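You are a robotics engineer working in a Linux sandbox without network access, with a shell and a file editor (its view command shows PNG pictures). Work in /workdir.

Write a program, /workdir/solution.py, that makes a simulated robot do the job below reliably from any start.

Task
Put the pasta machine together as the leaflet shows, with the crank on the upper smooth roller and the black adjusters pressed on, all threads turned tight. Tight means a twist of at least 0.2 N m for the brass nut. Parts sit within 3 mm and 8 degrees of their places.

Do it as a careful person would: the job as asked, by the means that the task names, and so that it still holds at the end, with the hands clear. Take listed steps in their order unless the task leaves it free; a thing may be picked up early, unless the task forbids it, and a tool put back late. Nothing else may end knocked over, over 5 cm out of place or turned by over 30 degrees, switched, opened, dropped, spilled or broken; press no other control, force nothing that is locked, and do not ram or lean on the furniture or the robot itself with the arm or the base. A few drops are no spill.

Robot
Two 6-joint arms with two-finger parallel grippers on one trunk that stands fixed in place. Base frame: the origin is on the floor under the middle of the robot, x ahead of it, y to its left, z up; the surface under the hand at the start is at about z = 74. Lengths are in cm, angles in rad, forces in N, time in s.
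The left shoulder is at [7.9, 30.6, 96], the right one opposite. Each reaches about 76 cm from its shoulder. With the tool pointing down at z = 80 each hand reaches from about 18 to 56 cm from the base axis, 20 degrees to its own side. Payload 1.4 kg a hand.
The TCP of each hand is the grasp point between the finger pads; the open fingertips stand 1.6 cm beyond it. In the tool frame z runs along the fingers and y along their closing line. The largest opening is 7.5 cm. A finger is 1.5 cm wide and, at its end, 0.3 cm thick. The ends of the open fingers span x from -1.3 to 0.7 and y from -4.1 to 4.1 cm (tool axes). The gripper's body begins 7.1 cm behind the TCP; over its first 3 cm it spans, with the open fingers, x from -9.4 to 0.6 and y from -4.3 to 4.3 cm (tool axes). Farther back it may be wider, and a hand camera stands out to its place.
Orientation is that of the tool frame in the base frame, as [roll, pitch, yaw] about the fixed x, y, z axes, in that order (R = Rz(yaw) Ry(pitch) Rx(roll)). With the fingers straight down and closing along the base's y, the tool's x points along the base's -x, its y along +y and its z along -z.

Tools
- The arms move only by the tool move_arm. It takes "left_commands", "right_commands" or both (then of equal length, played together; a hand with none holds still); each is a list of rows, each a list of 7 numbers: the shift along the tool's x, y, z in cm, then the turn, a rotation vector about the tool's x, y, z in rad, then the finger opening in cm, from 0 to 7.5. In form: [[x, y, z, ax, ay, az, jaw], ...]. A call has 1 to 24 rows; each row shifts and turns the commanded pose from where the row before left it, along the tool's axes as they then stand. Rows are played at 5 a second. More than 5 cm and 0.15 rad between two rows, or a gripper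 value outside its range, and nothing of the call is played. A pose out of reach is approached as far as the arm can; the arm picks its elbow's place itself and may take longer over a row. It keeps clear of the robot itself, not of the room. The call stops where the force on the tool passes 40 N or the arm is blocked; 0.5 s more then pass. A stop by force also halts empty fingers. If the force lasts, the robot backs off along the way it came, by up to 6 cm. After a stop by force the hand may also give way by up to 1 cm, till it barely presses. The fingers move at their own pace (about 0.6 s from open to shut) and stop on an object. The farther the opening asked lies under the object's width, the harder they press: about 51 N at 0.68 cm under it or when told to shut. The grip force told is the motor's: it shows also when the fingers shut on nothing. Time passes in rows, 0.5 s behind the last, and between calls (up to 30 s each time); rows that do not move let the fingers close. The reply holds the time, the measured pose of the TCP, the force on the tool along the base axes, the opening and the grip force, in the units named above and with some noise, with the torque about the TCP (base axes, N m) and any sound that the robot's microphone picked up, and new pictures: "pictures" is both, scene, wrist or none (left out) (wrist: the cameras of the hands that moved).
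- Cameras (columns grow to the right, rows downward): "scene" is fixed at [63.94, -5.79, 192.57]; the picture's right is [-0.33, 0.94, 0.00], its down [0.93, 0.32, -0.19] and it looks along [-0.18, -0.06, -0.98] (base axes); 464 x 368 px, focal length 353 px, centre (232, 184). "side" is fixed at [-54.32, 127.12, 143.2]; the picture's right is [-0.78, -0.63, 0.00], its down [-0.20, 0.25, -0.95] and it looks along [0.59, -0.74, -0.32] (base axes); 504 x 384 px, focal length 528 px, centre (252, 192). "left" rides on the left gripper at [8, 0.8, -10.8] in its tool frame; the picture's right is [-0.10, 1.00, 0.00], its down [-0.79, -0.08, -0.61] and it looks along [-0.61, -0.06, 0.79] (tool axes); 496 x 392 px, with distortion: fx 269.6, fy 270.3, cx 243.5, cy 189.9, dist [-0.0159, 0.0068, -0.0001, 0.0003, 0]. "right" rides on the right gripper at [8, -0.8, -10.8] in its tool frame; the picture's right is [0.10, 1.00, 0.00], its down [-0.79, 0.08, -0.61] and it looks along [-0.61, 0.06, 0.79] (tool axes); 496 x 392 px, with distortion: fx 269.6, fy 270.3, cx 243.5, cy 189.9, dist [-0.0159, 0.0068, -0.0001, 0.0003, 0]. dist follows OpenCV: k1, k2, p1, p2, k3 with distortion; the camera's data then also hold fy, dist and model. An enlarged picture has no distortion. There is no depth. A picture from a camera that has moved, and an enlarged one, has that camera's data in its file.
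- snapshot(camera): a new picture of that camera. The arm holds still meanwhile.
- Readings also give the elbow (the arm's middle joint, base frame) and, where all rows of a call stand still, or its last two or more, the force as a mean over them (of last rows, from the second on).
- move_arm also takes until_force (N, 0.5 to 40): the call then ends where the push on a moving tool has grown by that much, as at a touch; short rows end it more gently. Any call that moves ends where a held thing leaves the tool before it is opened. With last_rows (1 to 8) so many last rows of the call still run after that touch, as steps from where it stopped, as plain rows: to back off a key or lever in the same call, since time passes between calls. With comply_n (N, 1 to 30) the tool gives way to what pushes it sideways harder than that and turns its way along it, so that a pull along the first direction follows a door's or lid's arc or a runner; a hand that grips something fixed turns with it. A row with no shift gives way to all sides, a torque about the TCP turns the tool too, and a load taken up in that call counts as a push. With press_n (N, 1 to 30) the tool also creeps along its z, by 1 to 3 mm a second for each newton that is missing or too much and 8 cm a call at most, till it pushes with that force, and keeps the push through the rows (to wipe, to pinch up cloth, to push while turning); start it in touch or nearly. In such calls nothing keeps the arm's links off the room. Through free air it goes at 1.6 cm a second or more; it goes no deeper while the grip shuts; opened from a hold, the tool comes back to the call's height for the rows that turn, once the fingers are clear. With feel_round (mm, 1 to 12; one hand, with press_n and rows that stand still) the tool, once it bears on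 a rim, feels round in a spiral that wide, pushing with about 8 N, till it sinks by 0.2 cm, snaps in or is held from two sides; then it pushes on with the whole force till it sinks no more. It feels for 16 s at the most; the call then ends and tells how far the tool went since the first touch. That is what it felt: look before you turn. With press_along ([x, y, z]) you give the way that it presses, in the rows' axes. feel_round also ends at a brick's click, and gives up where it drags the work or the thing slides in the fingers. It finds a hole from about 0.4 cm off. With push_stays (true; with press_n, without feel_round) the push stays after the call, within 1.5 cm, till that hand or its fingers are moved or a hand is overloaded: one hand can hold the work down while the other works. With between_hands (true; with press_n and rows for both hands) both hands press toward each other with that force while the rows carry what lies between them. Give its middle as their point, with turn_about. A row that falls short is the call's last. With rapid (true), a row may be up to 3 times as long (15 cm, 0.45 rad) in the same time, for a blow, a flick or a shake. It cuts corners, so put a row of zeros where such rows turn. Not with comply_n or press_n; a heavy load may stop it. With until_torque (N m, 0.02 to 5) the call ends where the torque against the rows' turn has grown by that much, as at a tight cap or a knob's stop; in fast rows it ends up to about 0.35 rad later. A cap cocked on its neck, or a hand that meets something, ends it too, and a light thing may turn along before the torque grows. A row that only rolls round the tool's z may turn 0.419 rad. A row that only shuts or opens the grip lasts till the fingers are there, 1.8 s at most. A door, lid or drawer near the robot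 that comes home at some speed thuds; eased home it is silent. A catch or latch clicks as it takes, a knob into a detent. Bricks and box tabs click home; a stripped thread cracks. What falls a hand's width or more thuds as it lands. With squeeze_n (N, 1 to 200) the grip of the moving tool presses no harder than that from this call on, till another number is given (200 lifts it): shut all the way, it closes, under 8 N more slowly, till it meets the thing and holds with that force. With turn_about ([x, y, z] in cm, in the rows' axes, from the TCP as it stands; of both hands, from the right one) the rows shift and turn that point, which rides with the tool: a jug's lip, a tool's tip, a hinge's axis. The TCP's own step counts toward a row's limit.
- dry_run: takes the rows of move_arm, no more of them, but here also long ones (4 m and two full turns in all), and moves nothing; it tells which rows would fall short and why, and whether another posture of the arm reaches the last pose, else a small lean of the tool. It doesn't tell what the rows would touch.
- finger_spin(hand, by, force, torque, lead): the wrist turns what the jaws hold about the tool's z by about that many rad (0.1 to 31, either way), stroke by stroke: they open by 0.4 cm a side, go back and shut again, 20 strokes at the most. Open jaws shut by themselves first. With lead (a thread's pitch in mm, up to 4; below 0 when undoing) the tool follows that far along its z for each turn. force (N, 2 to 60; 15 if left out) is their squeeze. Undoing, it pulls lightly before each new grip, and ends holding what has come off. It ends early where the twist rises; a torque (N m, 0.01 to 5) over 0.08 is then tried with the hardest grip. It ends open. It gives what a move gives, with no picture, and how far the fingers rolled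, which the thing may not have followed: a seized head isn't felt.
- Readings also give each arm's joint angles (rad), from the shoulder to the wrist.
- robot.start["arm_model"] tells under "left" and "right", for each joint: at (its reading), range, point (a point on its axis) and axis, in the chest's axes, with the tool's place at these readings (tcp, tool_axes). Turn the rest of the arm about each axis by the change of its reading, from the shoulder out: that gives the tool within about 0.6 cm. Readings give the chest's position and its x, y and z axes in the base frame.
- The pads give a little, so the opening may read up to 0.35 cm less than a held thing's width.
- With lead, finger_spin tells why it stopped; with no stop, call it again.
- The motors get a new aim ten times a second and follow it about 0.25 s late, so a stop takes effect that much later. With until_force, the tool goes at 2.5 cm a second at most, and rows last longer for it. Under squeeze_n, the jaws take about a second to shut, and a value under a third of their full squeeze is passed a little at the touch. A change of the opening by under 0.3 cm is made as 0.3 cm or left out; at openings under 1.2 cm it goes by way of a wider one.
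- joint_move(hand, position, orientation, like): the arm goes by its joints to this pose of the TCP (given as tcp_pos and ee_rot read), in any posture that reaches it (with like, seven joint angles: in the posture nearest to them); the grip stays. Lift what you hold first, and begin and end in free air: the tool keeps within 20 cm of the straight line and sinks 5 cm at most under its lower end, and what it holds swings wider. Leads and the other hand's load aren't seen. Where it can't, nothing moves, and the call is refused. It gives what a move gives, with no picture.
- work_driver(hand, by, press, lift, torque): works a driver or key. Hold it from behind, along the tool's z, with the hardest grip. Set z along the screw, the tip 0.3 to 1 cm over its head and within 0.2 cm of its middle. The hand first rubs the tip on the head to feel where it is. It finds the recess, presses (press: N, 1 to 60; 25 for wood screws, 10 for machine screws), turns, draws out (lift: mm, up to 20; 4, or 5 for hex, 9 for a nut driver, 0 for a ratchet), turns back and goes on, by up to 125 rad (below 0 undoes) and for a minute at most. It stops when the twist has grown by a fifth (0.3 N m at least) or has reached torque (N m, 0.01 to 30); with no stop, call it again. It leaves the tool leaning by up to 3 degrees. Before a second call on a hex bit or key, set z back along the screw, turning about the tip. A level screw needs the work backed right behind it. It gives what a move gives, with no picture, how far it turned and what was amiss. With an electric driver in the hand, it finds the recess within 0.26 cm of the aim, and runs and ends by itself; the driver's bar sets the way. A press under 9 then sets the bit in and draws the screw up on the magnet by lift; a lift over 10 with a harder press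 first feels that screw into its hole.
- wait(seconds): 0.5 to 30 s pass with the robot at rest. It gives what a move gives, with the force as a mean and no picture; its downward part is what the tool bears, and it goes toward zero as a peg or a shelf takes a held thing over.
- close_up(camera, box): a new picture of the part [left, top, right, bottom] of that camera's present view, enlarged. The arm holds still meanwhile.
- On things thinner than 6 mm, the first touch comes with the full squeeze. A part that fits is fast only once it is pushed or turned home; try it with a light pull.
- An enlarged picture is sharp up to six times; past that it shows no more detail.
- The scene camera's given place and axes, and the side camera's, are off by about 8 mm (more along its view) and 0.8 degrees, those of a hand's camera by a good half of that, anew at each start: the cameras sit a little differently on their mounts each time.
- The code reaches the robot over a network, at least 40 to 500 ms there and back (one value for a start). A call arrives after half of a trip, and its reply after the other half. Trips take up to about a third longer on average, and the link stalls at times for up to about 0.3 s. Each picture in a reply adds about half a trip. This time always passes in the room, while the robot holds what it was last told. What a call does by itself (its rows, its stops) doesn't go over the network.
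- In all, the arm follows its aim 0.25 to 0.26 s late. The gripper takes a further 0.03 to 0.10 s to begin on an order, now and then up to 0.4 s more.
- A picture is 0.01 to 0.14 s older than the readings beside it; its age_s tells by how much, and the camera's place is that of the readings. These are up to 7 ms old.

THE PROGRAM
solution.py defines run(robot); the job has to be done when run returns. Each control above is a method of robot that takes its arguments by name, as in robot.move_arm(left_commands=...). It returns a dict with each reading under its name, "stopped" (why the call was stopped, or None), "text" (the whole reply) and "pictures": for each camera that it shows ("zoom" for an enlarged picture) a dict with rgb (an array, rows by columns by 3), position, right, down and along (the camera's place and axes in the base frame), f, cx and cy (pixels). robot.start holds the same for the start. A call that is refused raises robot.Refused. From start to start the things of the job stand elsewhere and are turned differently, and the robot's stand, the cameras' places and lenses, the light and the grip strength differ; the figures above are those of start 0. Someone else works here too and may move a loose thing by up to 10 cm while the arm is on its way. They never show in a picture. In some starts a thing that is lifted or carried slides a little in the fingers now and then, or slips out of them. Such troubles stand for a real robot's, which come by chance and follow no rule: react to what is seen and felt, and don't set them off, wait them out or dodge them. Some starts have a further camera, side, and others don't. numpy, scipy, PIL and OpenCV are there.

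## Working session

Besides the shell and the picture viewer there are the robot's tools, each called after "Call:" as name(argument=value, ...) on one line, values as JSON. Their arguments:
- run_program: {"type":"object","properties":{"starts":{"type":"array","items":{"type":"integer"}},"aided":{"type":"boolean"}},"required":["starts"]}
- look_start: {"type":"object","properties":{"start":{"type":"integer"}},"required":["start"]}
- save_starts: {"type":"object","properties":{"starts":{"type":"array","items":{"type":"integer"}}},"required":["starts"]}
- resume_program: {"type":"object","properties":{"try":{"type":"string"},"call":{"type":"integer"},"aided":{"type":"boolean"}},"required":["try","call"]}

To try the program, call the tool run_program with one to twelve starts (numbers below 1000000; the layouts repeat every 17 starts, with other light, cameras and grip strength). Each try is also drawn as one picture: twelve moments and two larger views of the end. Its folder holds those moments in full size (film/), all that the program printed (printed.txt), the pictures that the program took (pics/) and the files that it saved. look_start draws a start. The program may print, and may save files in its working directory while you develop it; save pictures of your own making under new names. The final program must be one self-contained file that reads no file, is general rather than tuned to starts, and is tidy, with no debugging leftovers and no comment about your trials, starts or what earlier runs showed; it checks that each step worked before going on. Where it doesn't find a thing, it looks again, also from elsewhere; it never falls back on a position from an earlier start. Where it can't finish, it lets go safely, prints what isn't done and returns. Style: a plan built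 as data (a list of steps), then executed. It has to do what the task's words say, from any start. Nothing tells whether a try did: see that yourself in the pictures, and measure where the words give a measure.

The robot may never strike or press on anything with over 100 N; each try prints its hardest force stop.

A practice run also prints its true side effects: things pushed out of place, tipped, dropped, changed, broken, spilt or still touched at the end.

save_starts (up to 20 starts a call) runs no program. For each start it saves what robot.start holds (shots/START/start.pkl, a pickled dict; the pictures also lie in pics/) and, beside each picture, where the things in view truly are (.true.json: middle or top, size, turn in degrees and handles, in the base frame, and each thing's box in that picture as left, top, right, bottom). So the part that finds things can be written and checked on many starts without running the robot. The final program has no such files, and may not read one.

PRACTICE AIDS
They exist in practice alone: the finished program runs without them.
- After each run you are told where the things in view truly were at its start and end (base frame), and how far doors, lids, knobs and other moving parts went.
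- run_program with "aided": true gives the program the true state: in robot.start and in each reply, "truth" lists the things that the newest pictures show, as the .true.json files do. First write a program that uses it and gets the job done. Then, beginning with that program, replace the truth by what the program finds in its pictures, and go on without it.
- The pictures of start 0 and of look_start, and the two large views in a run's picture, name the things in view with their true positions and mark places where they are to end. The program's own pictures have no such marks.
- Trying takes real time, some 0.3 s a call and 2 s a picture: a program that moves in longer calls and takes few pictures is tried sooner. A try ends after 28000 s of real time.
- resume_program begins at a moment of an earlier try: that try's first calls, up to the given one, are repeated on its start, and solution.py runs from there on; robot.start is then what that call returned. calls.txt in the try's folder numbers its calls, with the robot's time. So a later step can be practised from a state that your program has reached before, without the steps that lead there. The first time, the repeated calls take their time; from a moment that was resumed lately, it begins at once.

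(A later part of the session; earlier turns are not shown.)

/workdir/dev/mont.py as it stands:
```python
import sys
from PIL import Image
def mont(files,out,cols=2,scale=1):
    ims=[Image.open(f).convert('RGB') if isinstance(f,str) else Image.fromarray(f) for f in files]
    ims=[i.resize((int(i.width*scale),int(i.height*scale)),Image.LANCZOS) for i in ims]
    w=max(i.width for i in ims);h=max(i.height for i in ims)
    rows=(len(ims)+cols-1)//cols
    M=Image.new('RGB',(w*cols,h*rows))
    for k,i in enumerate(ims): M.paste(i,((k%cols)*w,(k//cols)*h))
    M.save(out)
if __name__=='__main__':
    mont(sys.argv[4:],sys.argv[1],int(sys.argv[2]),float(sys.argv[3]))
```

```bash
cd /workdir; cat src/m_seat.py
```

```text
# ---------------------------------------------------------------- seating a part in the machine

class Seat:
    """Where a part belongs in the machine's frame, and the straight way in.

    gates are the heights over the seat at which the part can catch (at the first also by ledge lower), rest is the
    height to which it sinks by itself, shy is an offset that keeps it off its neighbours till the last gate,
    push lists the forces that send it home, and rolls are the turns about the way in with which it is put on.
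    A watched seat takes only such grips as let the hand's camera see the machine."""

    def __init__(self, name, kind, T, gates, out=EZ, ledge=0.0, rest=0.0, shy=(0, 0, 0), most_lean=math.pi, push=(), rolls=(0.0,), watched=True):
        self.name, self.kind, self.T, self.gates, self.out, self.ledge, self.watched = name, kind, T, gates, out, ledge, watched
        self.rest, self.shy, self.most_lean, self.push = rest, np.array(shy, float), most_lean, push
        self.entries = [T @ turn(out, roll) for roll in rolls]

    def stations(self, world, thing, holder=None):
        way = world.machine[:3, :3] @ self.out * (self.gates[0] + HOVER)
        most_lean = self.most_lean + 8 * DEG * bool(holder)
        return [Station(world, thing, world.machine @ T, way, True, self.watched, most_lean, holder) for T in self.entries]


HOVER = 1.2
PROBES = [math.sqrt(max(0, k - 2)) * np.array([math.cos(2.4 * k), math.sin(2.4 * k)]) for k in range(32)]


def fetch(world, seat):
    """Gets a part for this seat into a hand that can seat it, regripping on the table if need be."""
    for arm in world.arms.values():
        if arm.held:
            look_at_held(world, arm)
            T = handiest(seat.stations(world, arm.held, arm), world.obstacles()) if arm.held.kind is seat.kind else None
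            if T is not None:
                return use(world, arm), T
            put_away(world, arm)
    if not any(t.score > 0.6 for t in world.loose(seat.kind)):
        look_over_table(world)
    for _ in range(10):
        things, options = sorted(world.loose(seat.kind), key=lambda t: t.score < 0.6), []
        if not things:
            raise Trouble(f"no {seat.kind.name} is in sight")
        for thing in things:
            chain = plan_move(world, thing, seat.stations(world, thing))
            if chain:
                price = len(chain) + chain[0][0].best[chain[0][1]] / 8 + 3 * (thing.score < 0.6)
                options.append((price, len(options), thing, chain))
                if price < 2:
                    break
        if not options:
            make_room(world, things)
            continue
        _, _, thing, chain = min(options)
        start, column, station = chain[0]
        arm, T, grip = start.choice(column)
        if pick(world, use(world, arm), thing, T, grip):
            if station.final:
                return arm, station.choice(column)[1]
            put_down(world, arm, station.choice(column)[1])
    raise Trouble(f"no grip works for the {seat.kind.name}")


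class Seating:
    """A held part on its way into a seat."""

    def __init__(self, world, arm, seat, T):
        self.world, self.arm, self.seat, self.thing = world, arm, seat, arm.held
        wanted = inv(world.machine) @ T
        self.T = min((seat.kind.twin_nearest(entry, wanted) for entry in seat.entries), key=lambda entry: gap(entry, wanted)[1])
        self.hold, self.width = arm.hold, arm.width
        self.across = np.array([axis for axis in np.eye(3) if not axis @ seat.out])
        self.target, self.bias = np.zeros(3), np.zeros(3)

    def tool(self, height, aside=(0, 0, 0), twist=0.0):
        """The tool's pose with the part at this height over its seat."""
        T = nudge(self.T, np.concatenate([height * self.seat.out + aside, twist * self.seat.out]))
        return self.world.machine @ T @ inv(self.arm.grasp)

    @property
    def place(self):
        """The offset of the part's tip from its seat, in the machine's axes."""
        return (inv(self.world.machine) @ self.arm.tool @ self.arm.grasp)[:3, 3] - self.T[:3, 3]

    @property
    def height(self):
        return self.place @ self.seat.out

    @property
    def aside(self):
        return self.place - self.height * self.seat.out

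    @property
    def tilt(self):
        return rotvec(inv(self.world.machine) @ self.arm.tool @ self.arm.grasp @ inv(self.T))

    def picture(self):
        """A picture of the part and its seat, already used to place the machine."""
        world, arm = self.world, self.arm
        around = apply(world.machine, self.T[:3, 3] + np.array([(x, y, z) for x in (-4, 4) for y in (-6, 6) for z in (-3, 2)]))
        view = world.close_up(arm, np.vstack([apply(arm.tool @ arm.grasp, arm.held.shape.corners), around]), 1.0)
        if not world.sight_machine(arm, view):
            if not (world.shows_machine(arm, arm.tool[None])[0] and look_at_machine(world, arm)):
                confirm_machine(world, None)
            view.T = arm.camera
        return view

    def fit_part(self, view, offset, along, sideways):
        """Fits the part near this offset from its seat, with given doubts along its way in and across it."""
        world, arm = self.world, self.arm
        T = arm.tool @ arm.grasp
        T = pose(apply(world.machine, self.T[:3, 3] + offset), T[:3, :3])
        cov = spread(np.where(self.seat.out, along, sideways), 1.5, world.machine)
        return world.sight_held(arm, view, [T], cov, T[:3, 3])

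    def look_in_touch(self, gate):
        """A part that rests on a gate is at a known height; seen from above, that tells its distance from the camera."""
        view, ray = self.picture(), self.sight
        slope = ray @ self.seat.out
        body = self.fit_part(view, self.place, 0.15, 0.15)
        if abs(slope) > 0.3:
            resting = self.fit_part(view, self.place + ray * (gate - self.height) / slope, 0.05 + 0.01 * self.seat.kind.shape.radius, 0.2)
            body = resting if resting.support > body.support - 0.05 else body
        if body.support > 0.45:
            self.arm.hold = inv(view.T) @ body.T
        trace("  in touch", self.place, self.tilt / DEG)

    def move(self, heights, aside, twist=0.0, step=0.6, **options):
        path, start = [], self.arm.tool
        for height in np.atleast_1d(heights):
            path += self.arm.line(self.tool(height, aside, twist), step, start)
            start = self.tool(height, aside, twist)
        done = self.arm.follow(path, **{"free": False, **options})
        check_hold(self.world, self.arm)
        trace("  move", np.array(heights), aside, "%.1f" % (twist / DEG), "->", self.place, self.tilt / DEG, self.arm.reply[self.arm.hand + "_wrist_force"])
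        return done

    def approach(self):
        travel(self.world, self.arm, self.tool(self.seat.gates[0] + HOVER, self.seat.shy), rest=2)
        check_hold(self.world, self.arm)
        look_at_held(self.world, self.arm, freedom=0.5, view=self.picture())
        tools = np.array([self.tool(self.seat.rest), self.tool(self.seat.gates[0])])
        room = clearance(self.world, self.arm, tools, self.arm.width, self.world.obstacles())
        trace("approach room", room, self.arm.kin.margin(tools), self.place, self.tilt / DEG)
        if room.min() < -0.25 or self.arm.kin.margin(tools).min() < -0.01:
            raise Trouble(f"{self.seat.name} has shifted too far in the fingers")
        if np.linalg.norm(self.aside - self.seat.shy) > 0.6 or np.linalg.norm(self.tilt) > 5 * DEG:
            self.move(self.seat.gates[0] + HOVER, self.seat.shy, free=True, rest=2)
            look_at_held(self.world, self.arm, freedom=0.5, view=self.picture())
        self.hold, self.arm.heard = self.arm.hold, ""

    @property
    def is_beside(self):
        return np.linalg.norm(self.aside) > 0.8

    def foot(self, gate):
        """The lowest height at which the part can catch on a gate."""
        return gate - self.seat.ledge * (gate == self.seat.gates[0])

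    def is_past(self, gate):
        floor = max(g for g in (*self.seat.gates, self.seat.rest) if g < gate)
        return self.height < self.foot(gate) - min(0.55 * (gate - floor), 0.7) and not self.is_beside

    @property
    def sight(self):
        """The camera's line of sight to the part, in the machine's axes."""
        return unit(self.T[:3, 3] + self.place - apply(inv(self.world.machine), self.arm.camera[:3, 3]))

    def probe(self, count):
        """A place on a spiral round the believed one, drawn out along the camera's line of sight."""
        sight, spot = self.across @ self.sight, PROBES[count] * (0.075 if self.seat.kind.shape.radius > 3 else 0.06)
        return (spot + 0.6 * sight * (spot @ sight)) @ self.across

    def feel_gate(self, gate):
        """Sets the part down off the middle of a gate, so that its height is known well enough to tell a shallow drop."""
        wanted = 0.65 * unit(np.cross(self.seat.out, self.sight))
        for _ in range(3):
            self.move(gate + 0.9, wanted - self.bias, free=True, rest=2)
            self.move([gate + 0.3, gate - 1.0], wanted - self.bias, step=0.45)
            self.bias += 0.65 * (self.aside - wanted)
            if np.linalg.norm(self.aside - wanted) < 0.3:
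                self.look_in_touch(gate)
                break
        self.move(gate + 1.0, self.aside)
        self.move(gate + 1.0, -self.bias, free=True)

    def tap(self, gate, count):
        """Sets the part down lightly on a gate, each time at another place round the believed one."""
        first = gate == self.seat.gates[0]
        on_rod = not first and self.seat.kind in (FRAME, BAR)
        twist = PROBES[count][0] / 90 if on_rod else PROBES[-count][1] / 300 * (count > 4 and self.seat.ledge > 0)
        if count and first:
            self.bias = np.clip(self.bias + 0.65 * (self.aside - self.target), -1.0, 1.0)
        self.target = self.probe(count)
        aside, depth = self.target - self.bias * first, 1.4 + 0.12 * min(count, 12) * on_rod
        if self.is_beside:
            self.move(self.seat.gates[0] + 1.0, self.aside)
        if count:
            self.move(max(gate + (1.0 if first else 0.75), self.height + 0.5), aside, twist, free=first)
        self.sink_to(gate + 0.7, self.seat.shy)
        if first or not self.is_beside:
            self.move([gate + 0.3, self.foot(gate) - depth][int(self.height < gate + 0.3):], aside, twist, 0.45)

    def sink_to(self, height, aside):
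        """Lowers the part along its guides; where it sticks, it is eased back and pushed from another side."""
        stalls = 0
        while self.height > height + 0.6 and not self.is_beside:
            before = self.height
            if stalls == 6:
                raise Trouble(f"{self.seat.name} jams")
            if stalls:
                self.move([before + 0.5, before - 2.5][stalls == 1:], self.aside / 2 + 2 * self.probe(stalls + 1), step=0.5)
            else:
                self.move(max(height, before - 3.5), aside, step=0.9)
            stalls = stalls + 1 if self.height > before - 0.25 else 0

    def insert(self):
        """Takes the part home, or else back out."""
        try:
            self.feed()
        except Trouble:
            if self.arm.held:
                self.withdraw()
            raise

    def feed(self):
        taps = dict.fromkeys(self.seat.gates, 0)
        if self.seat.gates[0] - self.seat.rest < 0.8:
            self.feel_gate(self.seat.gates[0])
        while not self.is_past(self.seat.gates[-1]):
            gate = next(gate for gate in taps if not self.is_past(gate))
            if taps[gate] == len(PROBES):
                raise Trouble(f"{self.seat.name} does not go in")
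            self.tap(gate, taps[gate])
            if not self.is_past(gate) and (taps[gate] < 3 or taps[gate] % 3 == 0):
                nearest = min((gate, self.foot(gate)), key=lambda height: abs(height - self.height))
                self.look_in_touch(nearest if abs(nearest - self.height) < 0.45 else self.height)
            taps[gate] += 1
        self.sink_to(self.seat.rest + 0.3, self.aside / 2)
        self.arm.load = 0.0
        self.move(self.seat.rest - 1.2, self.aside / 2, step=0.45)
        point, way = self.arm.grasp[:3, 3], -self.world.machine[:3, :3] @ self.seat.out
        self.thing.snapped = press(self.arm, self.tool(self.height - 0.2, self.aside / 2), way, point, self.seat.push)

    def withdraw(self):
        self.arm.relax()
        self.arm.load = self.seat.kind.weight
        self.move(max(self.height, self.seat.gates[0] + 2 * HOVER), self.aside, step=0.9)

    def release(self):
        self.thing.seat = self.seat.kind.twin_nearest(self.seat.T, self.T)
        self.world.filled[self.seat] = self.thing
        if self.thing not in self.world.things:
            self.world.things.append(self.thing)
        let_go(self.world, self.arm, self.width + RELEASE + 0.1)

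    def take_again(self, height):
        """Grips the part anew where it has caught on its way in."""
        world, arm, thing = self.world, self.arm, self.thing
        arm.hold, thing.seat = self.hold, moved(thing.seat, height * self.seat.out)
        travel(world, arm, self.tool(height) @ shift(z=-STAND_OFF), self.width + RELEASE + 0.1, rest=2)
        confirm_machine(world, arm)
        arm.reach(self.tool(height), 0.2, tries=2)
        close_fingers(arm, self.width)
        arm.held, thing.seat = world.filled.pop(self.seat), None
        check_hold(world, arm)
        look_at_held(world, arm, freedom=0.5, view=self.picture())


def measure(world, arm, thing, out=EZ, heights=(0.0,)):
    """How far a hand's camera shows a part out of its seat, and how well the picture bears that out."""
    poses = [world.machine @ moved(thing.seat, height * out) for height in heights]
    view = world.close_up(arm, apply(poses[0], thing.shape.corners), 4.0)
    rows = world.calibration.hand_rows(arm.hand, arm.kin, arm.q, arm.torque, view.T)
    camera = Unknown(view.T, world.calibration.expect(rows) + spread(0.1, 0.2))
    others = [Body(shape, P) for shape, P in world.built([thing])] + world.riders(arm, camera)
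    fit([(view, camera)], others + [Body(thing.shape, poses[0], matched=False)], (16, 12, 8, 5, 3, 2))
    cov = spread(np.where(out, 0.3, 0.04), np.where(out * (thing.kind is CRANK), 5.0, 1.0), world.machine)
    body = None
    for T in poses:
        if body is None or body.support < 0.7:
            other = locate(view, thing.shape, T, cov, T[:3, 3], [(b.shape, b.T) for b in others])
            body = other if body is None or other.support > body.support + 0.05 else body
    offset = (inv(world.machine) @ body.T - thing.seat)[:3, 3]
    trace("measure", thing.kind.name, "support %.2f seen %d" % (body.support, body.seen), offset, world.machine[:3, :3].T @ body.where.offset[3:] / DEG)
    snap("measure", view, others + [body])
    return offset @ out, body.support


def height_in(world, arm, seat, heights, first_look=0):
    """How far the part stands out of its seat, seen from here or else from other sides."""
    thing = world.filled[seat]
    for looks in range(first_look, first_look + 3):
        if looks:
            look_from_elsewhere(world, arm, apply(world.machine @ thing.seat, thing.shape.centre))
            confirm_machine(world, arm)
        height, support = measure(world, arm, thing, seat.out, heights)
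        if support > 0.5:
            thing.proven = height < seat.rest + 0.25
            return height
    world.forget(thing)
    raise Trouble(f"{seat.name} is not in its place")


def install(world, seat):
    """Fetches a part, puts it into its seat and looks whether it is home."""
    heights = (seat.rest, *seat.gates[-2:])
    is_home = lambda height: height < seat.rest + 0.25 or seat.kind in (NUT, ADJUSTER, CRANK)
    if seat in world.filled:
        if not is_home(height_in(world, use(world, nearest_arm(world, seat)), seat, heights, first_look=1)):
            raise Trouble(f"{seat.name} is stuck on its way in")
        return
    arm, T = fetch(world, seat)
    seating = Seating(world, arm, seat, T)
    for attempt in range(3):
        try:
            if not attempt:
                seating.approach()
            seating.insert()
        except Slipped:
            print(f"{seat.name} has left the fingers")
            if np.linalg.norm(seating.aside) > 3:
                raise
        seating.release()
        height = height_in(world, arm, seat, heights)
        if is_home(height):
            return
        seating.take_again(height)
    seating.withdraw()
    raise Trouble(f"{seat.name} does not go home")


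def nearest_arm(world, seat):
    return min(world.arms.values(), key=lambda arm: np.linalg.norm(arm.tool[:3, 3] - apply(world.machine, seat.T[:3, 3])))


ENDS = (("guard", -ROD), ("crank", ROD))
SEATS = ([Seat(f"the side frame at the {end} end", FRAME, shift(x, 0, 1.2), (12.0, 0.62), watched=False) for end, x in ENDS[::-1]]
         + [Seat(f"the {tier} {kind.name}", kind, shift(0, y, z), (11.95 - z,), ledge=0.55)
            for tier, z in (("lower", 5.5), ("upper", 8.1)) for kind, y in ((SMOOTH, 3.5), (RIBBED, -3.5))]
         + [Seat(f"the {side} slide block at the {end} end", BLOCK, shift(x, y, 8.7), (2.1, 1.1))
            for side, y in (("rear", 3.5), ("front", -3.5)) for end, x in ENDS]
         + [Seat(f"the top bar at the {end} end", BAR, shift(x, 0, 10.8), (2.4, 0.6)) for end, x in ENDS]
         + [Seat(f"the brass nut at the {end} end", NUT, shift(x, 0, 11.95), (1.25,), rest=0.67, most_lean=2 * DEG) for end, x in ENDS]
         + [Seat("the gear guard", GUARD, shift(-11.3, 0, 1.2), (10.8, 0.62), shy=(-0.3, 0, 0))]
         + [Seat(f"the adjuster at the {end} end", ADJUSTER, shift(x, 3.5, 12.0), (1.0,), most_lean=2 * DEG, push=(5, 10, 15, 20, 24))
            for end, x in ENDS]
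         + [Seat("the crank", CRANK, shift(9.1, 3.5, 8.1), (2.1,), out=EX, push=(4,), rolls=(QUARTER, -QUARTER))])
```

```bash
cd /workdir; cat dev/lg.sh; bash dev/lg.sh 045_start74 239 352 | cut -c1-190 | grep -v "survey" | head -120
```

```text
#!/bin/bash
# lg.sh dir from to [grep -v pattern]
awk -v a=$2 -v b=$3 '{n=substr($1,2)+0; if ($1 !~ /^c[0-9]/ || (n>=a && n<=b)) print}' /workdir/runs/$1/log.txt | grep -Ev "${4:- survey |CHECKPOINT}" | sed -E 's/ p[0-9]+ t[0-9]+//; s/np.float64//g; s/  +/ /g; s/\[ /[/g; s/ \]/]/g; s/(^|[^0-9])0\.([0-9])/\1.\2/g' | cut -c1-200
c239 measure side frame support .31 seen 394 [-.02 -0. -.08] [.04 .42 -.06]
c239 TROUBLE the side frame at the crank end is not in its place 
c255 sight None support .80 seen 809 strain .1 [-.04 -0. -.02] [0. -.02 -.01]
c258 sight left support .84 seen 727 strain .2 [.17 .09 -0.] [.02 -.07 -.33]
c260 sight left support .73 seen 677 strain 4.4 [-.12 -.07 -.06] [-.02 .14 .05]
c260 sight left support .74 seen 680 strain .7 [-.16 -.1 -.09] [-.01 .04 .11]
c263 sight right support .75 seen 643 strain .6 [-.01 -0. -.02] [-.07 .06 .05]
c263 sight right support .76 seen 642 strain .1 [-0. .01 -.04] [-.08 .07 .06]
c265 sight right support .79 seen 679 strain 2.0 [.05 -.04 -.02] [-.09 -.04 -.08]
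c265 STEP fit the side frame at the crank end
c267 rivals [((.75), (.82), .0, 1), ((.28), (.28), .0, 0), ((.27), (.25), .0, 0), ((.75), (.82), .0, 1), ((.54), (.65), .0, 1)]
c267 thing side frame score .81 [.02 .05 .07] turn 2.5 [31.18 5.59 75.45]
c267 pick right side frame off .33 2.5 room .82 margin .94
c268 TEXT ["right hand out of reach, approached as far as the arm can: row 1 (row 1: the arm would meet the robot's body; short by .8 cm and .035 rad)"] None
c276 TROUBLE the fingers missed the side frame 
c294 sight None support .86 seen 750 strain .7 [-.04 -.03 -.02] [0. -.01 .05]
c297 sight left support .79 seen 667 strain .9 [-.08 .14 -.05] [.05 .06 -.13]
c299 sight left support .73 seen 616 strain .9 [-.01 -.04 -.02] [.05 .05 .09]
c299 sight left support .75 seen 614 strain .3 [-.03 -.11 -.06] [.07 .09 .19]
c302 sight right support .84 seen 751 strain 3.7 [.05 -.1 .01] [-.08 -.11 -.01]
c304 sight right support .79 seen 666 strain 3.1 [-0. -.09 -.07] [-.19 .08 -.06]
c304 STEP fit the side frame at the crank end
c308 rivals [((.91), (1.0), .0, 1), ((.24), (.82), .0, 0), ((.25), (.62), .0, 0), ((.91), (1.0), .0, 1)]
c308 thing side frame score .91 [-.07 -.21 .27] turn 3.0 [31.06 5.3 75.67]
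c308 pick left side frame off .62 3.0 room .99 margin .79
c314 held side frame support .88 seen 354 [.23 -.01 .09] [.16 .42 .22] width 2.43
c318 held side frame support .84 seen 355 [.01 -.01 .07] [.16 -.59 .04] width 2.43
c320 put side frame [-.02 .07 -.27]
c325 rivals [((.79), (.85), (.02), 0)]
c325 thing side frame score .64 [-.03 -.14 -.02] turn .4 [58.94 23.93 79.22]
c325 pick left side frame off .13 .4 room 2.95 margin .79
c331 held side frame support .78 seen 147 [.04 0. .22] [.15 -.85 -.15] width 1.38
c333 sight left support .00 seen 0 strain .0 [0. 0. 0.] [0. 0. 0.]
c333 sight left support .00 seen 0 strain .0 [0. 0. 0.] [0. 0. 0.]
c334 sight None support .83 seen 452 strain .0 [-0. .01 -0.] [-.01 -0. .01]
c334 held side frame support .86 seen 146 [.04 -0. .09] [-.03 .67 -.01] width 1.38
c334 approach room [.28 2.95] [.95 .63] [.04 -.26 12.91] [-1.01 .13 -.21]
c335 move [12.3 10.6] [0. 0. 0.] .0 -> [.01 .35 11.8] [1.13 -.37 .32] [2.0, -2.1, -1.4]
c336 sight left support .00 seen 0 strain .0 [0. 0. 0.] [0. 0. 0.]
c336 sight left support .00 seen 0 strain .0 [0. 0. 0.] [0. 0. 0.]
c337 sight None support .84 seen 451 strain .0 [-0. .01 -0.] [-.01 -0. .01]
c337 held side frame support .89 seen 146 [-.02 .02 .02] [-.14 .11 0.] width 1.38
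c337 held side frame support .86 seen 141 [-.01 -0. .26] [-.01 .24 .04] width 1.38
c337 in touch [0. .28 11.81] [.89 -.33 .3]
c338 move 13.0 [-0. -.18 0.] -.0 -> [-.02 .05 13.21] [.5 -.02 .16] [-1.9, 4.1, -4.6]
c339 move [12.3 10.6] [-0. -.18 0.] -.0 -> [.19 .19 10.99] [.95 -.33 .51] [.2, .8, -1.3]
c340 move 7.487835545947419 [0. 0. 0.] .0 -> [.05 .27 8.05] [.74 .19 .16] [-.7, -.7, -2.0]
c341 move 4.552516080571609 [0. 0. 0.] .0 -> [.07 .28 4.88] [.43 .05 .22] [.1, .4, -1.5]
c342 move 1.382679952992854 [0. 0. 0.] .0 -> [.13 .34 2.63] [.7 -.28 .18] [-1.7, 1.4, 5.1]
c343 move 1.3199999999999998 [0. 0. 0.] .0 -> [.07 .37 2.59] [.69 -.32 .31] [-1.4, 1.2, 4.5]
c344 move [.09] [.04 .18 0.] .0 -> [.12 .35 2.44] [.86 -.14 -.2] [-4.3, 3.2, 8.9]
c345 move [2.94 -.06] [.15 .34 0.] .0 -> [.07 .3 2.51] [.02 .17 .5] [-7.7, 3.7, 11.8]
c346 move [3.01 .01] [-.17 .1 0.] .0 -> [.15 .36 2.36] [.62 -.29 -.24] [-5.7, 3.2, 10.5]
c347 move [2.86 -.14] [.3 -.01 0.] .0 -> [.14 .33 2.52] [.91 .26 .31] [-3.9, 3.2, 10.0]
c348 move [3.02 .02] [-.01 .56 0.] .0 -> [.04 .32 2.55] [-.08 .34 -.83] [-7.5, 3.8, 10.7]
c350 move 14.4 [.01 .36 0.] .0 -> [-.21 .35 14.33] [.18 .41 .49] [-1.7, 3.6, -3.9]
c350 TROUBLE the side frame at the crank end jams 
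 File "solution.py", line 3213, in carry_out
 recover(world, setbacks[step])
 ~~~~~~~^^^^^^^^^^^^^^^^^^^^^^^
 File "solution.py", line 3189, in recover
 look_over_table(world)
 ~~~~~~~~~~~~~~~^^^^^^^
 File "solution.py", line 3001, in look_over_table
 ~~~~~~~~~~~~^^
 view.changed = changes(view, self.orderly)
 ~~~~~~~^^^^^^^^^^^^^^^^^^^^
 File "solution.py", line 974, in changes
 difference = likeness(view) - earlier
 ~~~~~~~~~~~~~~~^~~~~~~~~
ValueError: operands could not be broadcast together with shapes (328,414,3) (331,417,3) 

 File "solution.py", line 3213, in carry_out
 recover(world, setbacks[step])
 ~~~~~~~^^^^^^^^^^^^^^^^^^^^^^^
 File "solution.py", line 3189, in recover
 look_over_table(world)
 ~~~~~~~~~~~~~~~^^^^^^^
 File "solution.py", line 3001, in look_over_table
 ~~~~~~~~~~~~^^
 view.changed = changes(view, self.orderly)
 ~~~~~~~^^^^^^^^^^^^^^^^^^^^
 File "solution.py", line 974, in changes
 difference = likeness(view) - earlier
 ~~~~~~~~~~~~~~~^~~~~~~~~
ValueError: operands could not be broadcast together with shapes (328,414,3) (331,417,3) 

 File "solution.py", line 3213, in carry_out
 recover(world, setbacks[step])
 ~~~~~~~^^^^^^^^^^^^^^^^^^^^^^^
 File "solution.py", line 3189, in recover
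 look_over_table(world)
 ~~~~~~~~~~~~~~~^^^^^^^
 File "solution.py", line 3001, in look_over_table
 ~~~~~~~~~~~~^^
 view.changed = changes(view, self.orderly)
 ~~~~~~~^^^^^^^^^^^^^^^^^^^^
 File "solution.py", line 974, in changes
 difference = likeness(view) - earlier
 ~~~~~~~~~~~~~~~^~~~~~~~~
ValueError: operands could not be broadcast together with shapes (328,414,3) (331,417,3) 
```

```bash
cd /workdir; ls runs/045_start74 | head -30; ls runs/045_start74/ov | tr '\n' ' ' | cut -c1-2500; grep "survey side" runs/045_start74/log.txt | cut -c1-160
```

```text
calls.txt
film
film.png
log.txt
ov
pics
printed.txt
rec.pkl
solution.py
state_143.pkl
state_17.pkl
state_46.pkl
state_98.pkl
view_132.pkl
view_17.pkl
view_183.pkl
view_198.pkl
view_213.pkl
view_255.pkl
view_294.pkl
view_374.pkl
view_435.pkl
view_495.pkl
view_512.pkl
view_528.pkl
0017_machine.jpg 0017_machine.pkl 0020_machine.jpg 0020_machine.pkl 0022_machine.jpg 0022_machine.pkl 0025_machine.jpg 0025_machine.pkl 0027_machine.jpg 0027_machine.pkl 0029_machine.jpg 0029_machine.pkl 0031_machine.jpg 0031_machine.pkl 0034_machine.jpg 0034_machine.pkl 0037_machine.jpg 0037_machine.pkl 0039_machine.jpg 0039_machine.pkl 0041_machine.jpg 0041_machine.pkl 0044_machine.jpg 0044_machine.pkl 0046_machine.jpg 0046_machine.pkl 0049_crank.jpg 0049_crank.pkl 0056_held.jpg 0056_held.pkl 0060_held.jpg 0060_held.pkl 0068_slide_block.jpg 0068_slide_block.pkl 0074_held.jpg 0074_held.pkl 0076_held.jpg 0076_held.pkl 0085_brass_nut.jpg 0085_brass_nut.pkl 0091_held.jpg 0091_held.pkl 0093_held.jpg 0093_held.pkl 0100_machine.jpg 0100_machine.pkl 0105_machine.jpg 0105_machine.pkl 0132_machine.jpg 0132_machine.pkl 0135_machine.jpg 0135_machine.pkl 0137_machine.jpg 0137_machine.pkl 0141_machine.jpg 0141_machine.pkl 0143_machine.jpg 0143_machine.pkl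 0145_side_frame.jpg 0145_side_frame.pkl 0153_held.jpg 0153_held.pkl 0161_measure.jpg 0161_measure.pkl 0163_machine.jpg 0163_machine.pkl 0164_measure.jpg 0164_measure.pkl 0166_machine.jpg 0166_machine.pkl 0167_measure.jpg 0167_measure.pkl 0183_machine.jpg 0183_machine.pkl 0198_machine.jpg 0198_machine.pkl 0213_machine.jpg 0213_machine.pkl 0217_side_frame.jpg 0217_side_frame.pkl 0225_held.jpg 0225_held.pkl 0233_measure.jpg 0233_measure.pkl 0235_machine.jpg 0235_machine.pkl 0236_measure.jpg 0236_measure.pkl 0238_machine.jpg 0238_machine.pkl 0239_measure.jpg 0239_measure.pkl 0255_machine.jpg 0255_machine.pkl 0258_machine.jpg 0258_machine.pkl 0260_machine.jpg 0260_machine.pkl 0263_machine.jpg 0263_machine.pkl 0265_machine.jpg 0265_machine.pkl 0267_side_frame.jpg 0267_side_frame.pkl 0294_machine.jpg 0294_machine.pkl 0297_machine.jpg 0297_machine.pkl 0299_machine.jpg 0299_machine.pkl 0302_machine.jpg 0302_machine.pkl 0304_machine.jpg 0304_machine.pkl 0308_side_frame.jpg 0308_side_frame.pkl 0314_held.jpg 0314_held.pkl 0318_held.jpg 0318_held.pkl 0325_side_frame.jpg 0325_side_frame.pkl 0331_held.jpg 0331_held.pkl 0333_machine.jpg 0333_machine.pkl 0334_held.jpg 0334_held.pkl 0334_machine.jpg 0334_machine.pkl 0336_machine.jpg 0336_machine.pkl 0337_held.jpg 0337_held.pkl 0337_machine.jpg 0337_machine.pkl 0354_held.jpg 0354_held.pkl 0374_machine.jpg 0374_machine.pkl 0377_machine.jpg 0377_machine.pkl 0380_machine.jpg 0380_machine.pkl 0383_machine.jpg 0383_machine.pkl 0385_machine.jpg 0385_machine.pkl 0388_side_frame.jpg 0388_side_
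c17 p13 t8 survey side frame [([62.0, -22.6, 79.6], 109, np.float64(0.92)), ([59.7, -16.0, 79.7], 109, np.float64(0.89))]
c132 p49 t235 survey side frame [([60.9, -21.9, 79.7], 109, np.float64(0.92)), ([58.7, -15.3, 79.7], 109, np.float64(0.9))]
c183 p73 t327 survey side frame [([58.6, -15.3, 79.8], 109, np.float64(0.89)), ([31.2, 5.5, 75.8], 22, np.float64(0.84))]
c198 p86 t345 survey side frame [([58.6, -15.3, 79.8], 109, np.float64(0.89)), ([31.2, 5.6, 75.4], 21, np.float64(0.87))]
c213 p99 t362 survey side frame [([58.5, -15.3, 79.8], 109, np.float64(0.89)), ([31.2, 5.6, 75.4], 22, np.float64(0.87))]
c255 p119 t428 survey side frame [([52.0, -2.4, 75.8], -159, np.float64(0.93)), ([31.2, 5.6, 75.4], 21, np.float64(0.87))]
c294 p137 t507 survey side frame [([52.0, -2.4, 75.8], -158, np.float64(0.93)), ([31.2, 5.5, 75.4], 22, np.float64(0.87))]
c374 p164 t682 survey side frame [([52.4, -2.1, 75.8], -158, np.float64(0.93)), ([43.5, 22.3, 79.9], 90, np.float64(0.86))]
c435 p186 t807 survey side frame [([52.6, -1.4, 75.6], -171, np.float64(0.95)), ([43.5, 22.3, 79.9], 90, np.float64(0.86))]
```

```bash
cd /workdir; python3 dev/mont.py /tmp/m.png 2 0.6 runs/045_start74/ov/0294_machine.jpg runs/045_start74/ov/0337_machine.jpg; ls runs/045_start74/film
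```

```text
00_0s.png
01_44s.png
02_107s.png
03_159s.png
04_232s.png
05_321s.png
06_428s.png
07_565s.png
08_682s.png
09_800s.png
10_928s.png
11_956s.png
```

View /tmp/m.png

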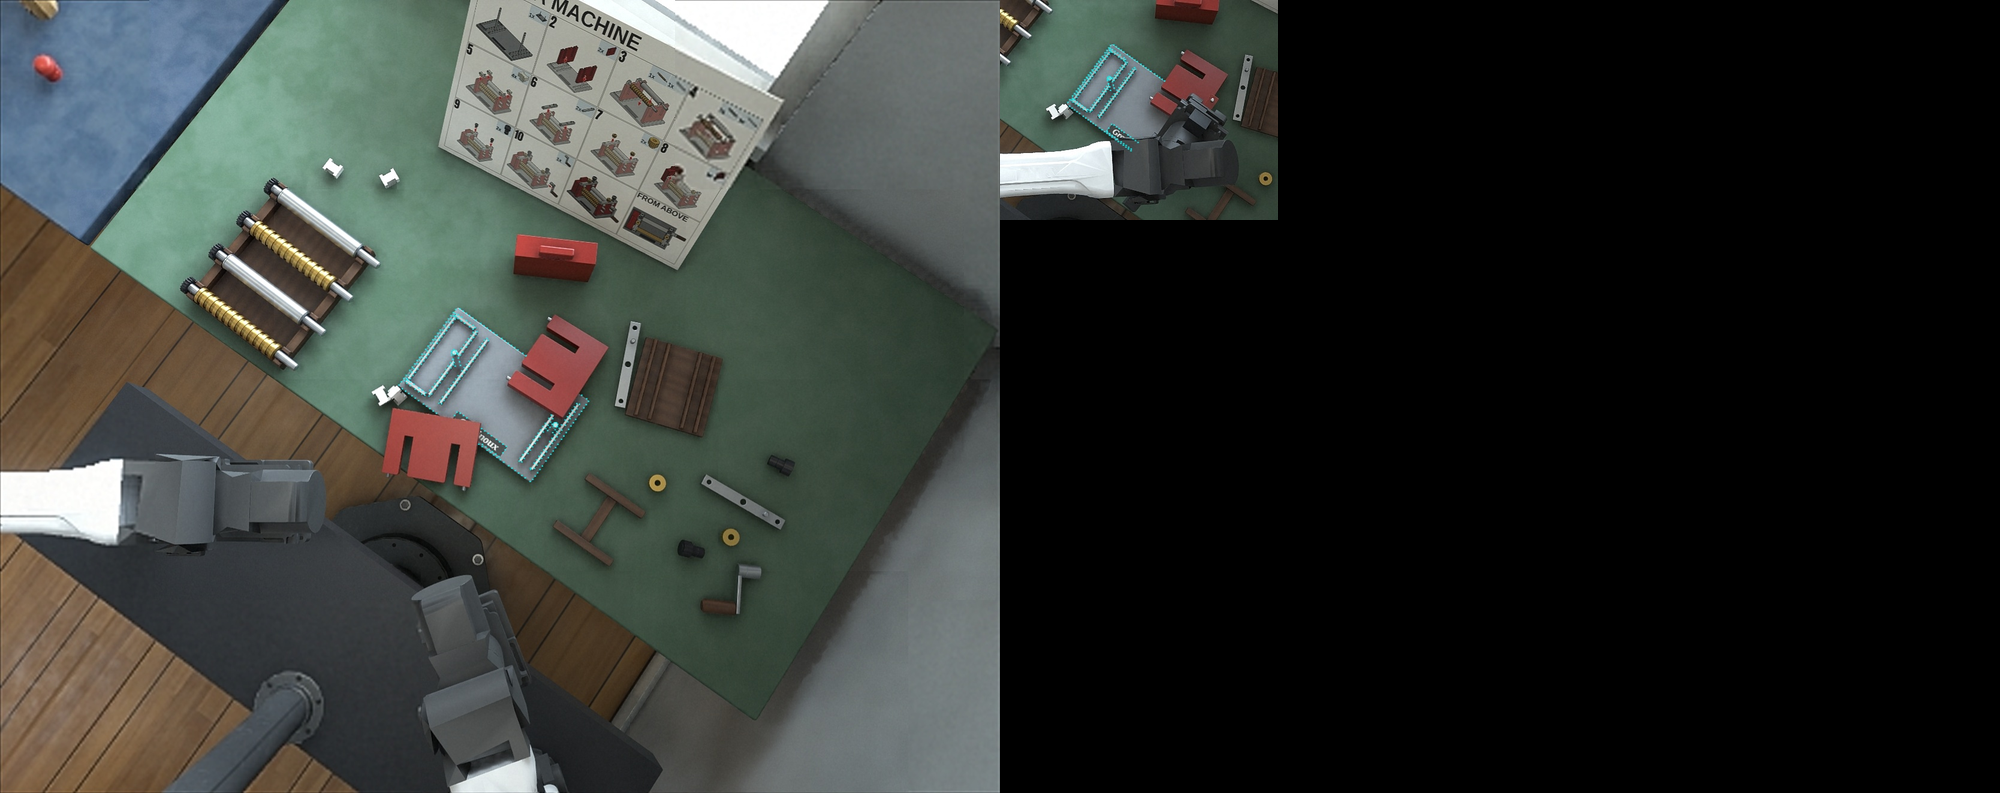

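```bash
cd /workdir; bash dev/lg.sh 045_start70 186 232 | cut -c1-170 | grep -v "sight " | head -40; echo; bash dev/lg.sh 045_start70 402 560 | grep -v "sight "| cut -c1-170 | head -70; cat src/l_plan.py
```

```text
c190 rivals [((.84), (1.0), .0, 1)]
c190 thing side frame score .84 [-.1 -.31 -.27] turn .3 [58.76 -44.28 74.49]
c190 pick right side frame off .44 .3 room .06 margin .41
c196 TEXT ['stopped in row 6 (right hand): the held thing left the tool; the commanded pose is now the measured one'] None
c196 stopped right stopped in row 6 (right hand): the held thing left the tool; the commanded pose is now the measured one
c197 LOST side frame [60.65 -43.14 78.83]
c197 TROUBLE the side frame slipped out of the fingers 
c221 STEP fit the side frame at the crank end
c224 rivals [((.85), (.94), .0, 1), ((.17), (.57), .0, 0), ((.35), (.86), .0, 0), ((.85), (.94), (.0), 1), ((.54), (.93), .0, 1)]
c224 thing side frame score .88 [-0. -.03 .01] turn 2.6 [43.92 .75 75.7]
c224 pick left side frame off .28 2.6 room .04 margin .44
c231 TROUBLE the fingers missed the side frame 

c422 STEP fit the side frame at the guard end
c426 rivals [((.78), (.96), .0, 1), ((-.0), (.62), .0, 0), ((-.0), (.11), .0, 0), ((.52), (1.0), .0, 1), ((.39), (.67), (.2), 1)]
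c426 thing side frame score .79 [.1 -.53 -.82] turn 11.7 [45.63 16.35 75.98]
c426 pick left side frame off 1.37 11.7 room -1.72 margin .47
c428 rivals [((.84), (1.0), .0, 1), ((.4), (.52), .0, 0), ((-.0), (.67), .0, 0), ((.71), (1.0), .0, 1), ((.61), (1.0), .0, 1)]
c428 thing side frame score .84 [.08 .01 -.03] turn .5 [45.71 16.36 75.95]
c428 pick left side frame off .09 .5 room 1.07 margin .74
c434 held side frame support .76 seen 409 [-.06 -.03 0.] [.07 -.62 .47] width 5.68
c437 held side frame support .85 seen 410 [.02 .01 -.06] [-.1 .08 -.28] width 5.68
c439 put side frame [-.31 .12 -.16]
c444 rivals [((.55), (.33), .0, 1)]
c444 thing side frame score .75 [.06 -.07 -.13] turn 1.0 [58.75 42.03 74.64]
c444 pick left side frame off .19 1.0 room .17 margin 1.19
c450 held side frame support .80 seen 367 [-.04 -.03 .08] [-.07 -.82 .18] width 5.68
c451 TROUBLE the left arm finds no free way 
c454 held side frame support .81 seen 369 [-.01 -.01 .01] [-.08 .13 -.07] width 5.68
c456 put side frame [-.05 .07 -.12]
c479 STEP fit the side frame at the guard end
c482 rivals [((.53), (.33), .0, 1)]
c482 thing side frame score .72 [.29 .19 -.23] turn 1.2 [58.85 42.14 74.53]
c482 pick left side frame off .44 1.2 room .06 margin 1.18
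c488 held side frame support .81 seen 365 [-.01 -.03 .01] [-0. -.02 .33] width 5.68
c488 TROUBLE the left arm finds no free way 
c492 held side frame support .81 seen 366 [-0. -0. -0.] [.08 -.25 .06] width 5.68
c494 put side frame [0. .13 -.13]
c518 STEP fit the side frame at the guard end
c522 rivals [((.56), (.33), .0, 1)]
c522 thing side frame score .76 [.25 .19 -.24] turn 1.2 [58.96 42.2 74.54]
c522 pick left side frame off .42 1.2 room .07 margin 1.17
c529 held side frame support .81 seen 367 [-.14 -.03 .03] [.2 -.32 .34] width 5.68
c533 held side frame support .85 seen 368 [.03 -0. -.02] [.1 .47 -.07] width 5.68
c535 put side frame [-.18 .1 -.18]
c541 rivals [((.64), (.5), .0, 0)]
c541 thing side frame score .80 [.21 .1 -.26] turn .8 [41.08 18.16 78.88]
c541 pick left side frame off .33 .8 room 2.95 margin 1.00
c546 held side frame support .82 seen 246 [-.1 -0. .09] [.04 .03 -.14] width 1.39
c548 held side frame support .84 seen 246 [-.02 -.01 .02] [-.02 -.16 -.06] width 1.39
c548 approach room [.3 2.95] [1.02 .58] [.07 -.08 13.44] [.41 -.06 .08]
c549 move 12.7 [0. 0. 0.] .0 -> [-.04 .06 13.1] [.33 -.33 .07] [-.4, .4, -2.3]
c550 move [12.3 10.6] [0. 0. 0.] .0 -> [.08 .35 11.31] [.78 -.16 .13] [.1, -.1, -1.4]
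c551 held side frame support .84 seen 246 [-.01 -0. .01] [-0. -.01 .01] width 1.39
c551 held side frame support .84 seen 247 [-0. -0. -.01] [0. -.02 .01] width 1.39
c551 in touch [.08 .39 11.32] [.84 -.17 .15]
c552 move 13.0 [-.06 -.25 0.] -.0 -> [-.19 -.31 12.56] [-.31 .22 -.02] [.1, .4, -5.4]
c553 move [12.3 10.6] [-.06 -.25 0.] -.0 -> [.01 -.11 11.73] [.41 -.16 -.03] [.3, .7, 8.1]
c554 held side frame support .84 seen 248 [0. 0. -0.] [-.01 0. -.02] width 1.39
c554 held side frame support .84 seen 245 [-.06 0. .24] [-.06 .03 .03] width 1.39
c554 in touch [-.01 -.19 11.8] [.4 -.11 -.02]
c555 move 13.0 [-.05 -.13 0.] .0 -> [-.23 -.06 13.5] [.5 .01 .07] [-3.2, 2.2, -4.2]
c556 move 12.7 [0. 0. 0.] .0 -> [-.09 -0. 12.8] [-.06 .16 .06] [.2, 1.2, -2.3]
c557 move [12.3 10.6] [-.05 -.13 0.] .0 -> [0. -.13 11.82] [-.12 .2 -.13] [-.3, .2, 9.1]
c558 held side frame support .85 seen 246 [-.04 -0. .06] [-.01 .01 -.08] width 1.39
c558 held side frame support .83 seen 245 [-.09 -.01 .21] [-.01 -.07 -.03] width 1.39
c558 in touch [0. -.12 11.84] [-.04 .19 -.08]
c559 move 13.0 [-0. .02 0.] .0 -> [.06 .17 13.13] [-.19 .18 -.07] [-2.4, 1.9, -4.1]
c560 move [12.3 10.6] [-0. .02 0.] .0 -> [.05 .09 11.79] [.28 -.09 .01] [-.7, -.1, 8.8]
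# ---------------------------------------------------------------- choosing hands, grips and places to regrip

STAND_OFF, RELEASE = 4.5, 0.6


class Station:
    """A place of a part, the way by which it comes or leaves, and what each hand's grips cost there.

    With a holder, the only grip is the one that this arm has on the part."""

    def __init__(self, world, thing, T, way=(0, 0, 2.5), final=False, watched=False, most_lean=math.pi, holder=None, fee=0.0):
        kind = thing.kind
        self.world, self.thing, self.way, self.final, self.watched, self.fee = world, thing, np.array(way, float), final, watched, fee
        self.grips = [Grip(inv(holder.grasp), holder.width, holder.gripped.slack, 0.0, holder.gripped.poor, None)] if holder else kind.grips
        self.poses = T @ kind.twins[::max(1, len(kind.twins) // 36)]
        self.tools = self.poses[:, None] @ np.array([g.T for g in self.grips])
        flat = self.tools.reshape(-1, 4, 4)
        lean = np.arccos(np.clip(-flat[:, :3, 2] @ unit(way), -1, 1))
        self.openings = np.array([g.width + (RELEASE if final else g.slack) for g in self.grips])
        openings = np.tile(self.openings, len(self.poses))
        self.costs = np.full((2, len(flat)), np.inf)
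        for h, arm in enumerate(world.arms.values()):
            chosen, margin = np.flatnonzero((flat[:, 2, 2] < 0.1) & (lean < most_lean) & (holder in (None, arm))), np.inf
            chosen = chosen[arm.lowest(flat[chosen], openings[chosen]) > world.level + 0.05]
            if watched:
                chosen = chosen[world.shows_machine(arm, flat[chosen] + pose(way) - np.eye(4))]
            for stage in (np.eye(4), shift(z=-STAND_OFF), None):
                tools = flat[chosen] + pose(way) - np.eye(4) if stage is None else flat[chosen] @ stage
                q, here, _ = arm.kin.solve(tools)
                margin = np.minimum(margin, here)
                good = margin > 0.02
                chosen, margin, q = chosen[good], margin[good], q[good]
            stretch = np.maximum(0, 1.15 - q[:, 2]) ** 2 * (40 if final else 10)
            self.costs[h, chosen] = 0.35 / (margin + 0.02) + 0.6 * (q[:, 4] - QUARTER) ** 2 + 0.6 * lean[chosen] ** 2 + stretch
            for tool in [tool for hand, tool in world.letdowns if hand is arm]:
                unlike = np.linalg.norm(flat[:, :3, 3] - tool[:3, 3], axis=1) / 2 + np.linalg.norm(flat[:, :3, :3] - tool[:3, :3], axis=(1, 2))
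                self.costs[h] += 8 * np.exp(-unlike ** 2)
        self.costs = self.costs.reshape(2, *self.tools.shape[:2]) + [np.inf if final and g.poor else 0 for g in self.grips]
        self.checked = np.zeros(self.costs.shape, bool)

    @property
    def best(self):
        """The cost of each hand and grip, with the part in its handiest turn."""
        return self.costs.min(1).ravel()

    def check(self, solids, entries):
        """Adds the price of tight room, or rules out what would touch something, for (hand, twin, grip) entries."""
        for h, opening in {(h, self.openings[g]) for h, _, g in entries}:
            t, g = np.array([(t, g) for hand, t, g in entries if hand == h and self.openings[g] == opening]).T
            tools, arm = self.tools[t, g], self.world.arms[HANDS[h]]
            room = clearance(self.world, arm, tools, opening, solids)
            free = np.flatnonzero(room > 0.03)
            for share in (0.25, 0.6, 1.0) * bool(len(free)):
                backed, lifted = tools[free] @ shift(z=-share * STAND_OFF), tools[free] + pose(share * self.way) - np.eye(4)
                room[free] = np.minimum.reduce([room[free], clearance(self.world, arm, backed, opening, solids),
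                                                clearance(self.world, arm, lifted, opening - RELEASE, solids)])
            self.costs[h, t, g] += np.where(room > 0.03, 0.6 / (np.maximum(room, 0) + 0.1), np.inf)
            self.checked[h, t, g] = True

    def confirm(self, solids, column):
        """Checks one hand and grip; tells whether its cost stands."""
        h, g = divmod(column, len(self.grips))
        t = self.costs[h, :, g].argmin()
        if self.checked[h, t, g]:
            above = lambda T: moved(T, self.way)
            if self.watched and not self.world.sees_machine(self.world.arms[HANDS[h]], above(self.tools[t, g]), self.thing.shape,
                                                            above(self.poses[t]), self.grips[g].width):
                self.costs[h, t, g] = np.inf
            return bool(np.isfinite(self.costs[h, t, g]))
        open_ones = np.argwhere(np.isfinite(self.costs) & ~self.checked)
        order = np.argsort(self.costs[tuple(open_ones.T)] - 100 * ((open_ones[:, 0] == h) & (open_ones[:, 2] == g)))
        self.check(solids, open_ones[order[:40]].tolist())
        return False

    def is_open(self, solids):
        """Whether any grip works here."""
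        while np.isfinite(self.best.min()):
            if self.confirm(solids, self.best.argmin()):
                return True
        return False

    def choice(self, column):
        """The arm, the part's pose and the grip."""
        h, g = divmod(column, len(self.grips))
        return self.world.arms[HANDS[h]], self.poses[self.costs[h, :, g].argmin()], self.grips[g]


class Floor(Chart):
    """For each point of the table, how far it is from all that stands there and from the table's edge."""

    def __init__(self, world, placed, reserved=()):
        free = np.zeros(self.SIZE, np.uint8)
        self.paint(free, world.outline, 1)
        for points in [apply(T, hull) for shape, T in placed for hull in shape.hulls] + list(reserved):
            self.paint(free, points, 0)
        self.free = ndimage.distance_transform_edt(free) * self.CELL

    def room(self, points):
        return self.read(self.free, points)


def free_spots(world, thing, spared=(), **options):
    """Stations on free patches of the table, in each way of resting and in many headings."""
    floor = Floor(world, world.placed([thing]), spared)
    grid = np.array([(x, y, 0) for x in np.arange(23, 60, 1.5) for y in np.arange(-48, 48.1, 1.5)])
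    areas = np.digitize(grid[:, 1], (-25, -10, 0, 10, 25)) + 6 * (grid[:, 0] > 42)
    reach = np.min([np.linalg.norm(grid[:, :2] - arm.kin.root[:2], axis=1) for arm in world.arms.values()], 0)
    brink = 0.12 * np.maximum(0, 9 + 0.6 * thing.shape.radius - world.inland(grid)) ** 2
    spots = []
    usual = [rest for k, rest in enumerate(thing.kind.rests) if not (k and rest.fee)]
    for rest in usual if thing.kind.rest_of(thing.T) in usual else thing.kind.rests:
        for yaw in np.arange(max(1, round(rest.turns / DEG / 30))) * 30 * DEG:
            T = turn(EZ, yaw) @ rest.down
            T = moved(T, (*-apply(T, thing.shape.centre)[:2], world.level))
            room = floor.room(grid[:, None] + apply(T, thing.shape.outline)).min(1)
            fees = np.where(room > 1.6, 4 / np.minimum(room + 1e-3, 6) + 0.03 * np.abs(reach - 38) + brink, np.inf)
            for area in range(12):
                k = np.where(areas == area, fees, np.inf).argmin()
                if areas[k] == area and np.isfinite(fees[k]):
                    spots.append(Station(world, thing, moved(T, grid[k]), fee=fees[k] + rest.fee, **options))
    return spots


def cheapest_chain(start, spots, goals, solids, hop=5.0):
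    """Hops (from, column, to) that take a part from the start to a goal, by way of spots on the table if need be."""
    prices = np.tile([g.cost for g in start.grips], 2)
    stations = spots + goals
    table = np.array([s.best for s in stations])
    fees = np.array([s.fee for s in stations]) + hop
    for _ in range(400):
        leave, trail, best = (start.best + prices)[None], [], (np.inf, None)
        for _ in range(4 if spots else 1):
            origin, cheapest = leave.argmin(0), leave.min(0)
            arrive = table + cheapest + fees[:, None]
            trail.append((origin, arrive.argmin(1)))
            total = arrive.min(1)
            k = len(spots) + total[len(spots):].argmin()
            if total[k] < best[0]:
                best = (total[k], k, len(trail))
            leave = total[:len(spots), None] + table[:len(spots)] + prices
        if best[1] is None:
            return None
        chain, k = [], best[1]
        for depth in reversed(range(best[2])):
            column = trail[depth][1][k]
            before = trail[depth][0][column]
            chain.insert(0, (stations[before] if depth else start, column, stations[k]))
            k = before
        sure = [s.confirm(solids, column) for a, column, b in chain for s in (a, b)]
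        if all(sure):
            return chain
        for _, _, s in chain:
            table[stations.index(s)] = s.best
    return None


def plan_move(world, thing, goals, spared=()):
    """The hops for a loose thing; goals of None stands for any free spot."""
    solids = world.obstacles([thing])
    start = Station(world, thing, thing.T)
    if not start.is_open(solids):
        return None
    if goals is None:
        return cheapest_chain(start, [], free_spots(world, thing, world.reserved() + list(spared)), solids)
    return cheapest_chain(start, [], goals, solids) or cheapest_chain(start, free_spots(world, thing), goals, solids)


def handiest(stations, solids):
    """The part's pose at the cheapest open one of these stations, or None."""
    while stations:
        station = min(stations, key=lambda s: s.best.min() + s.fee)
        if not np.isfinite(station.best.min()):
            break
        if station.confirm(solids, station.best.argmin()):
            return station.choice(station.best.argmin())[1]
    return None


def blocker_of(world, thing):
    """A part that keeps the hands from this one, or None."""
    near = sorted((t for t in world.loose() if t is not thing and t.kind.grips and t.shifts < 3), key=lambda t: np.linalg.norm(t.centre - thing.centre))
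    is_open = lambda t, gone: Station(world, t, t.T).is_open(world.obstacles([t, *gone]))
    for count in (1, 2, 3):
        for group in itertools.combinations(near[:5], count):
            if is_open(thing, group):
                return next((t for t in group if is_open(t, ())), None)
    return None
```

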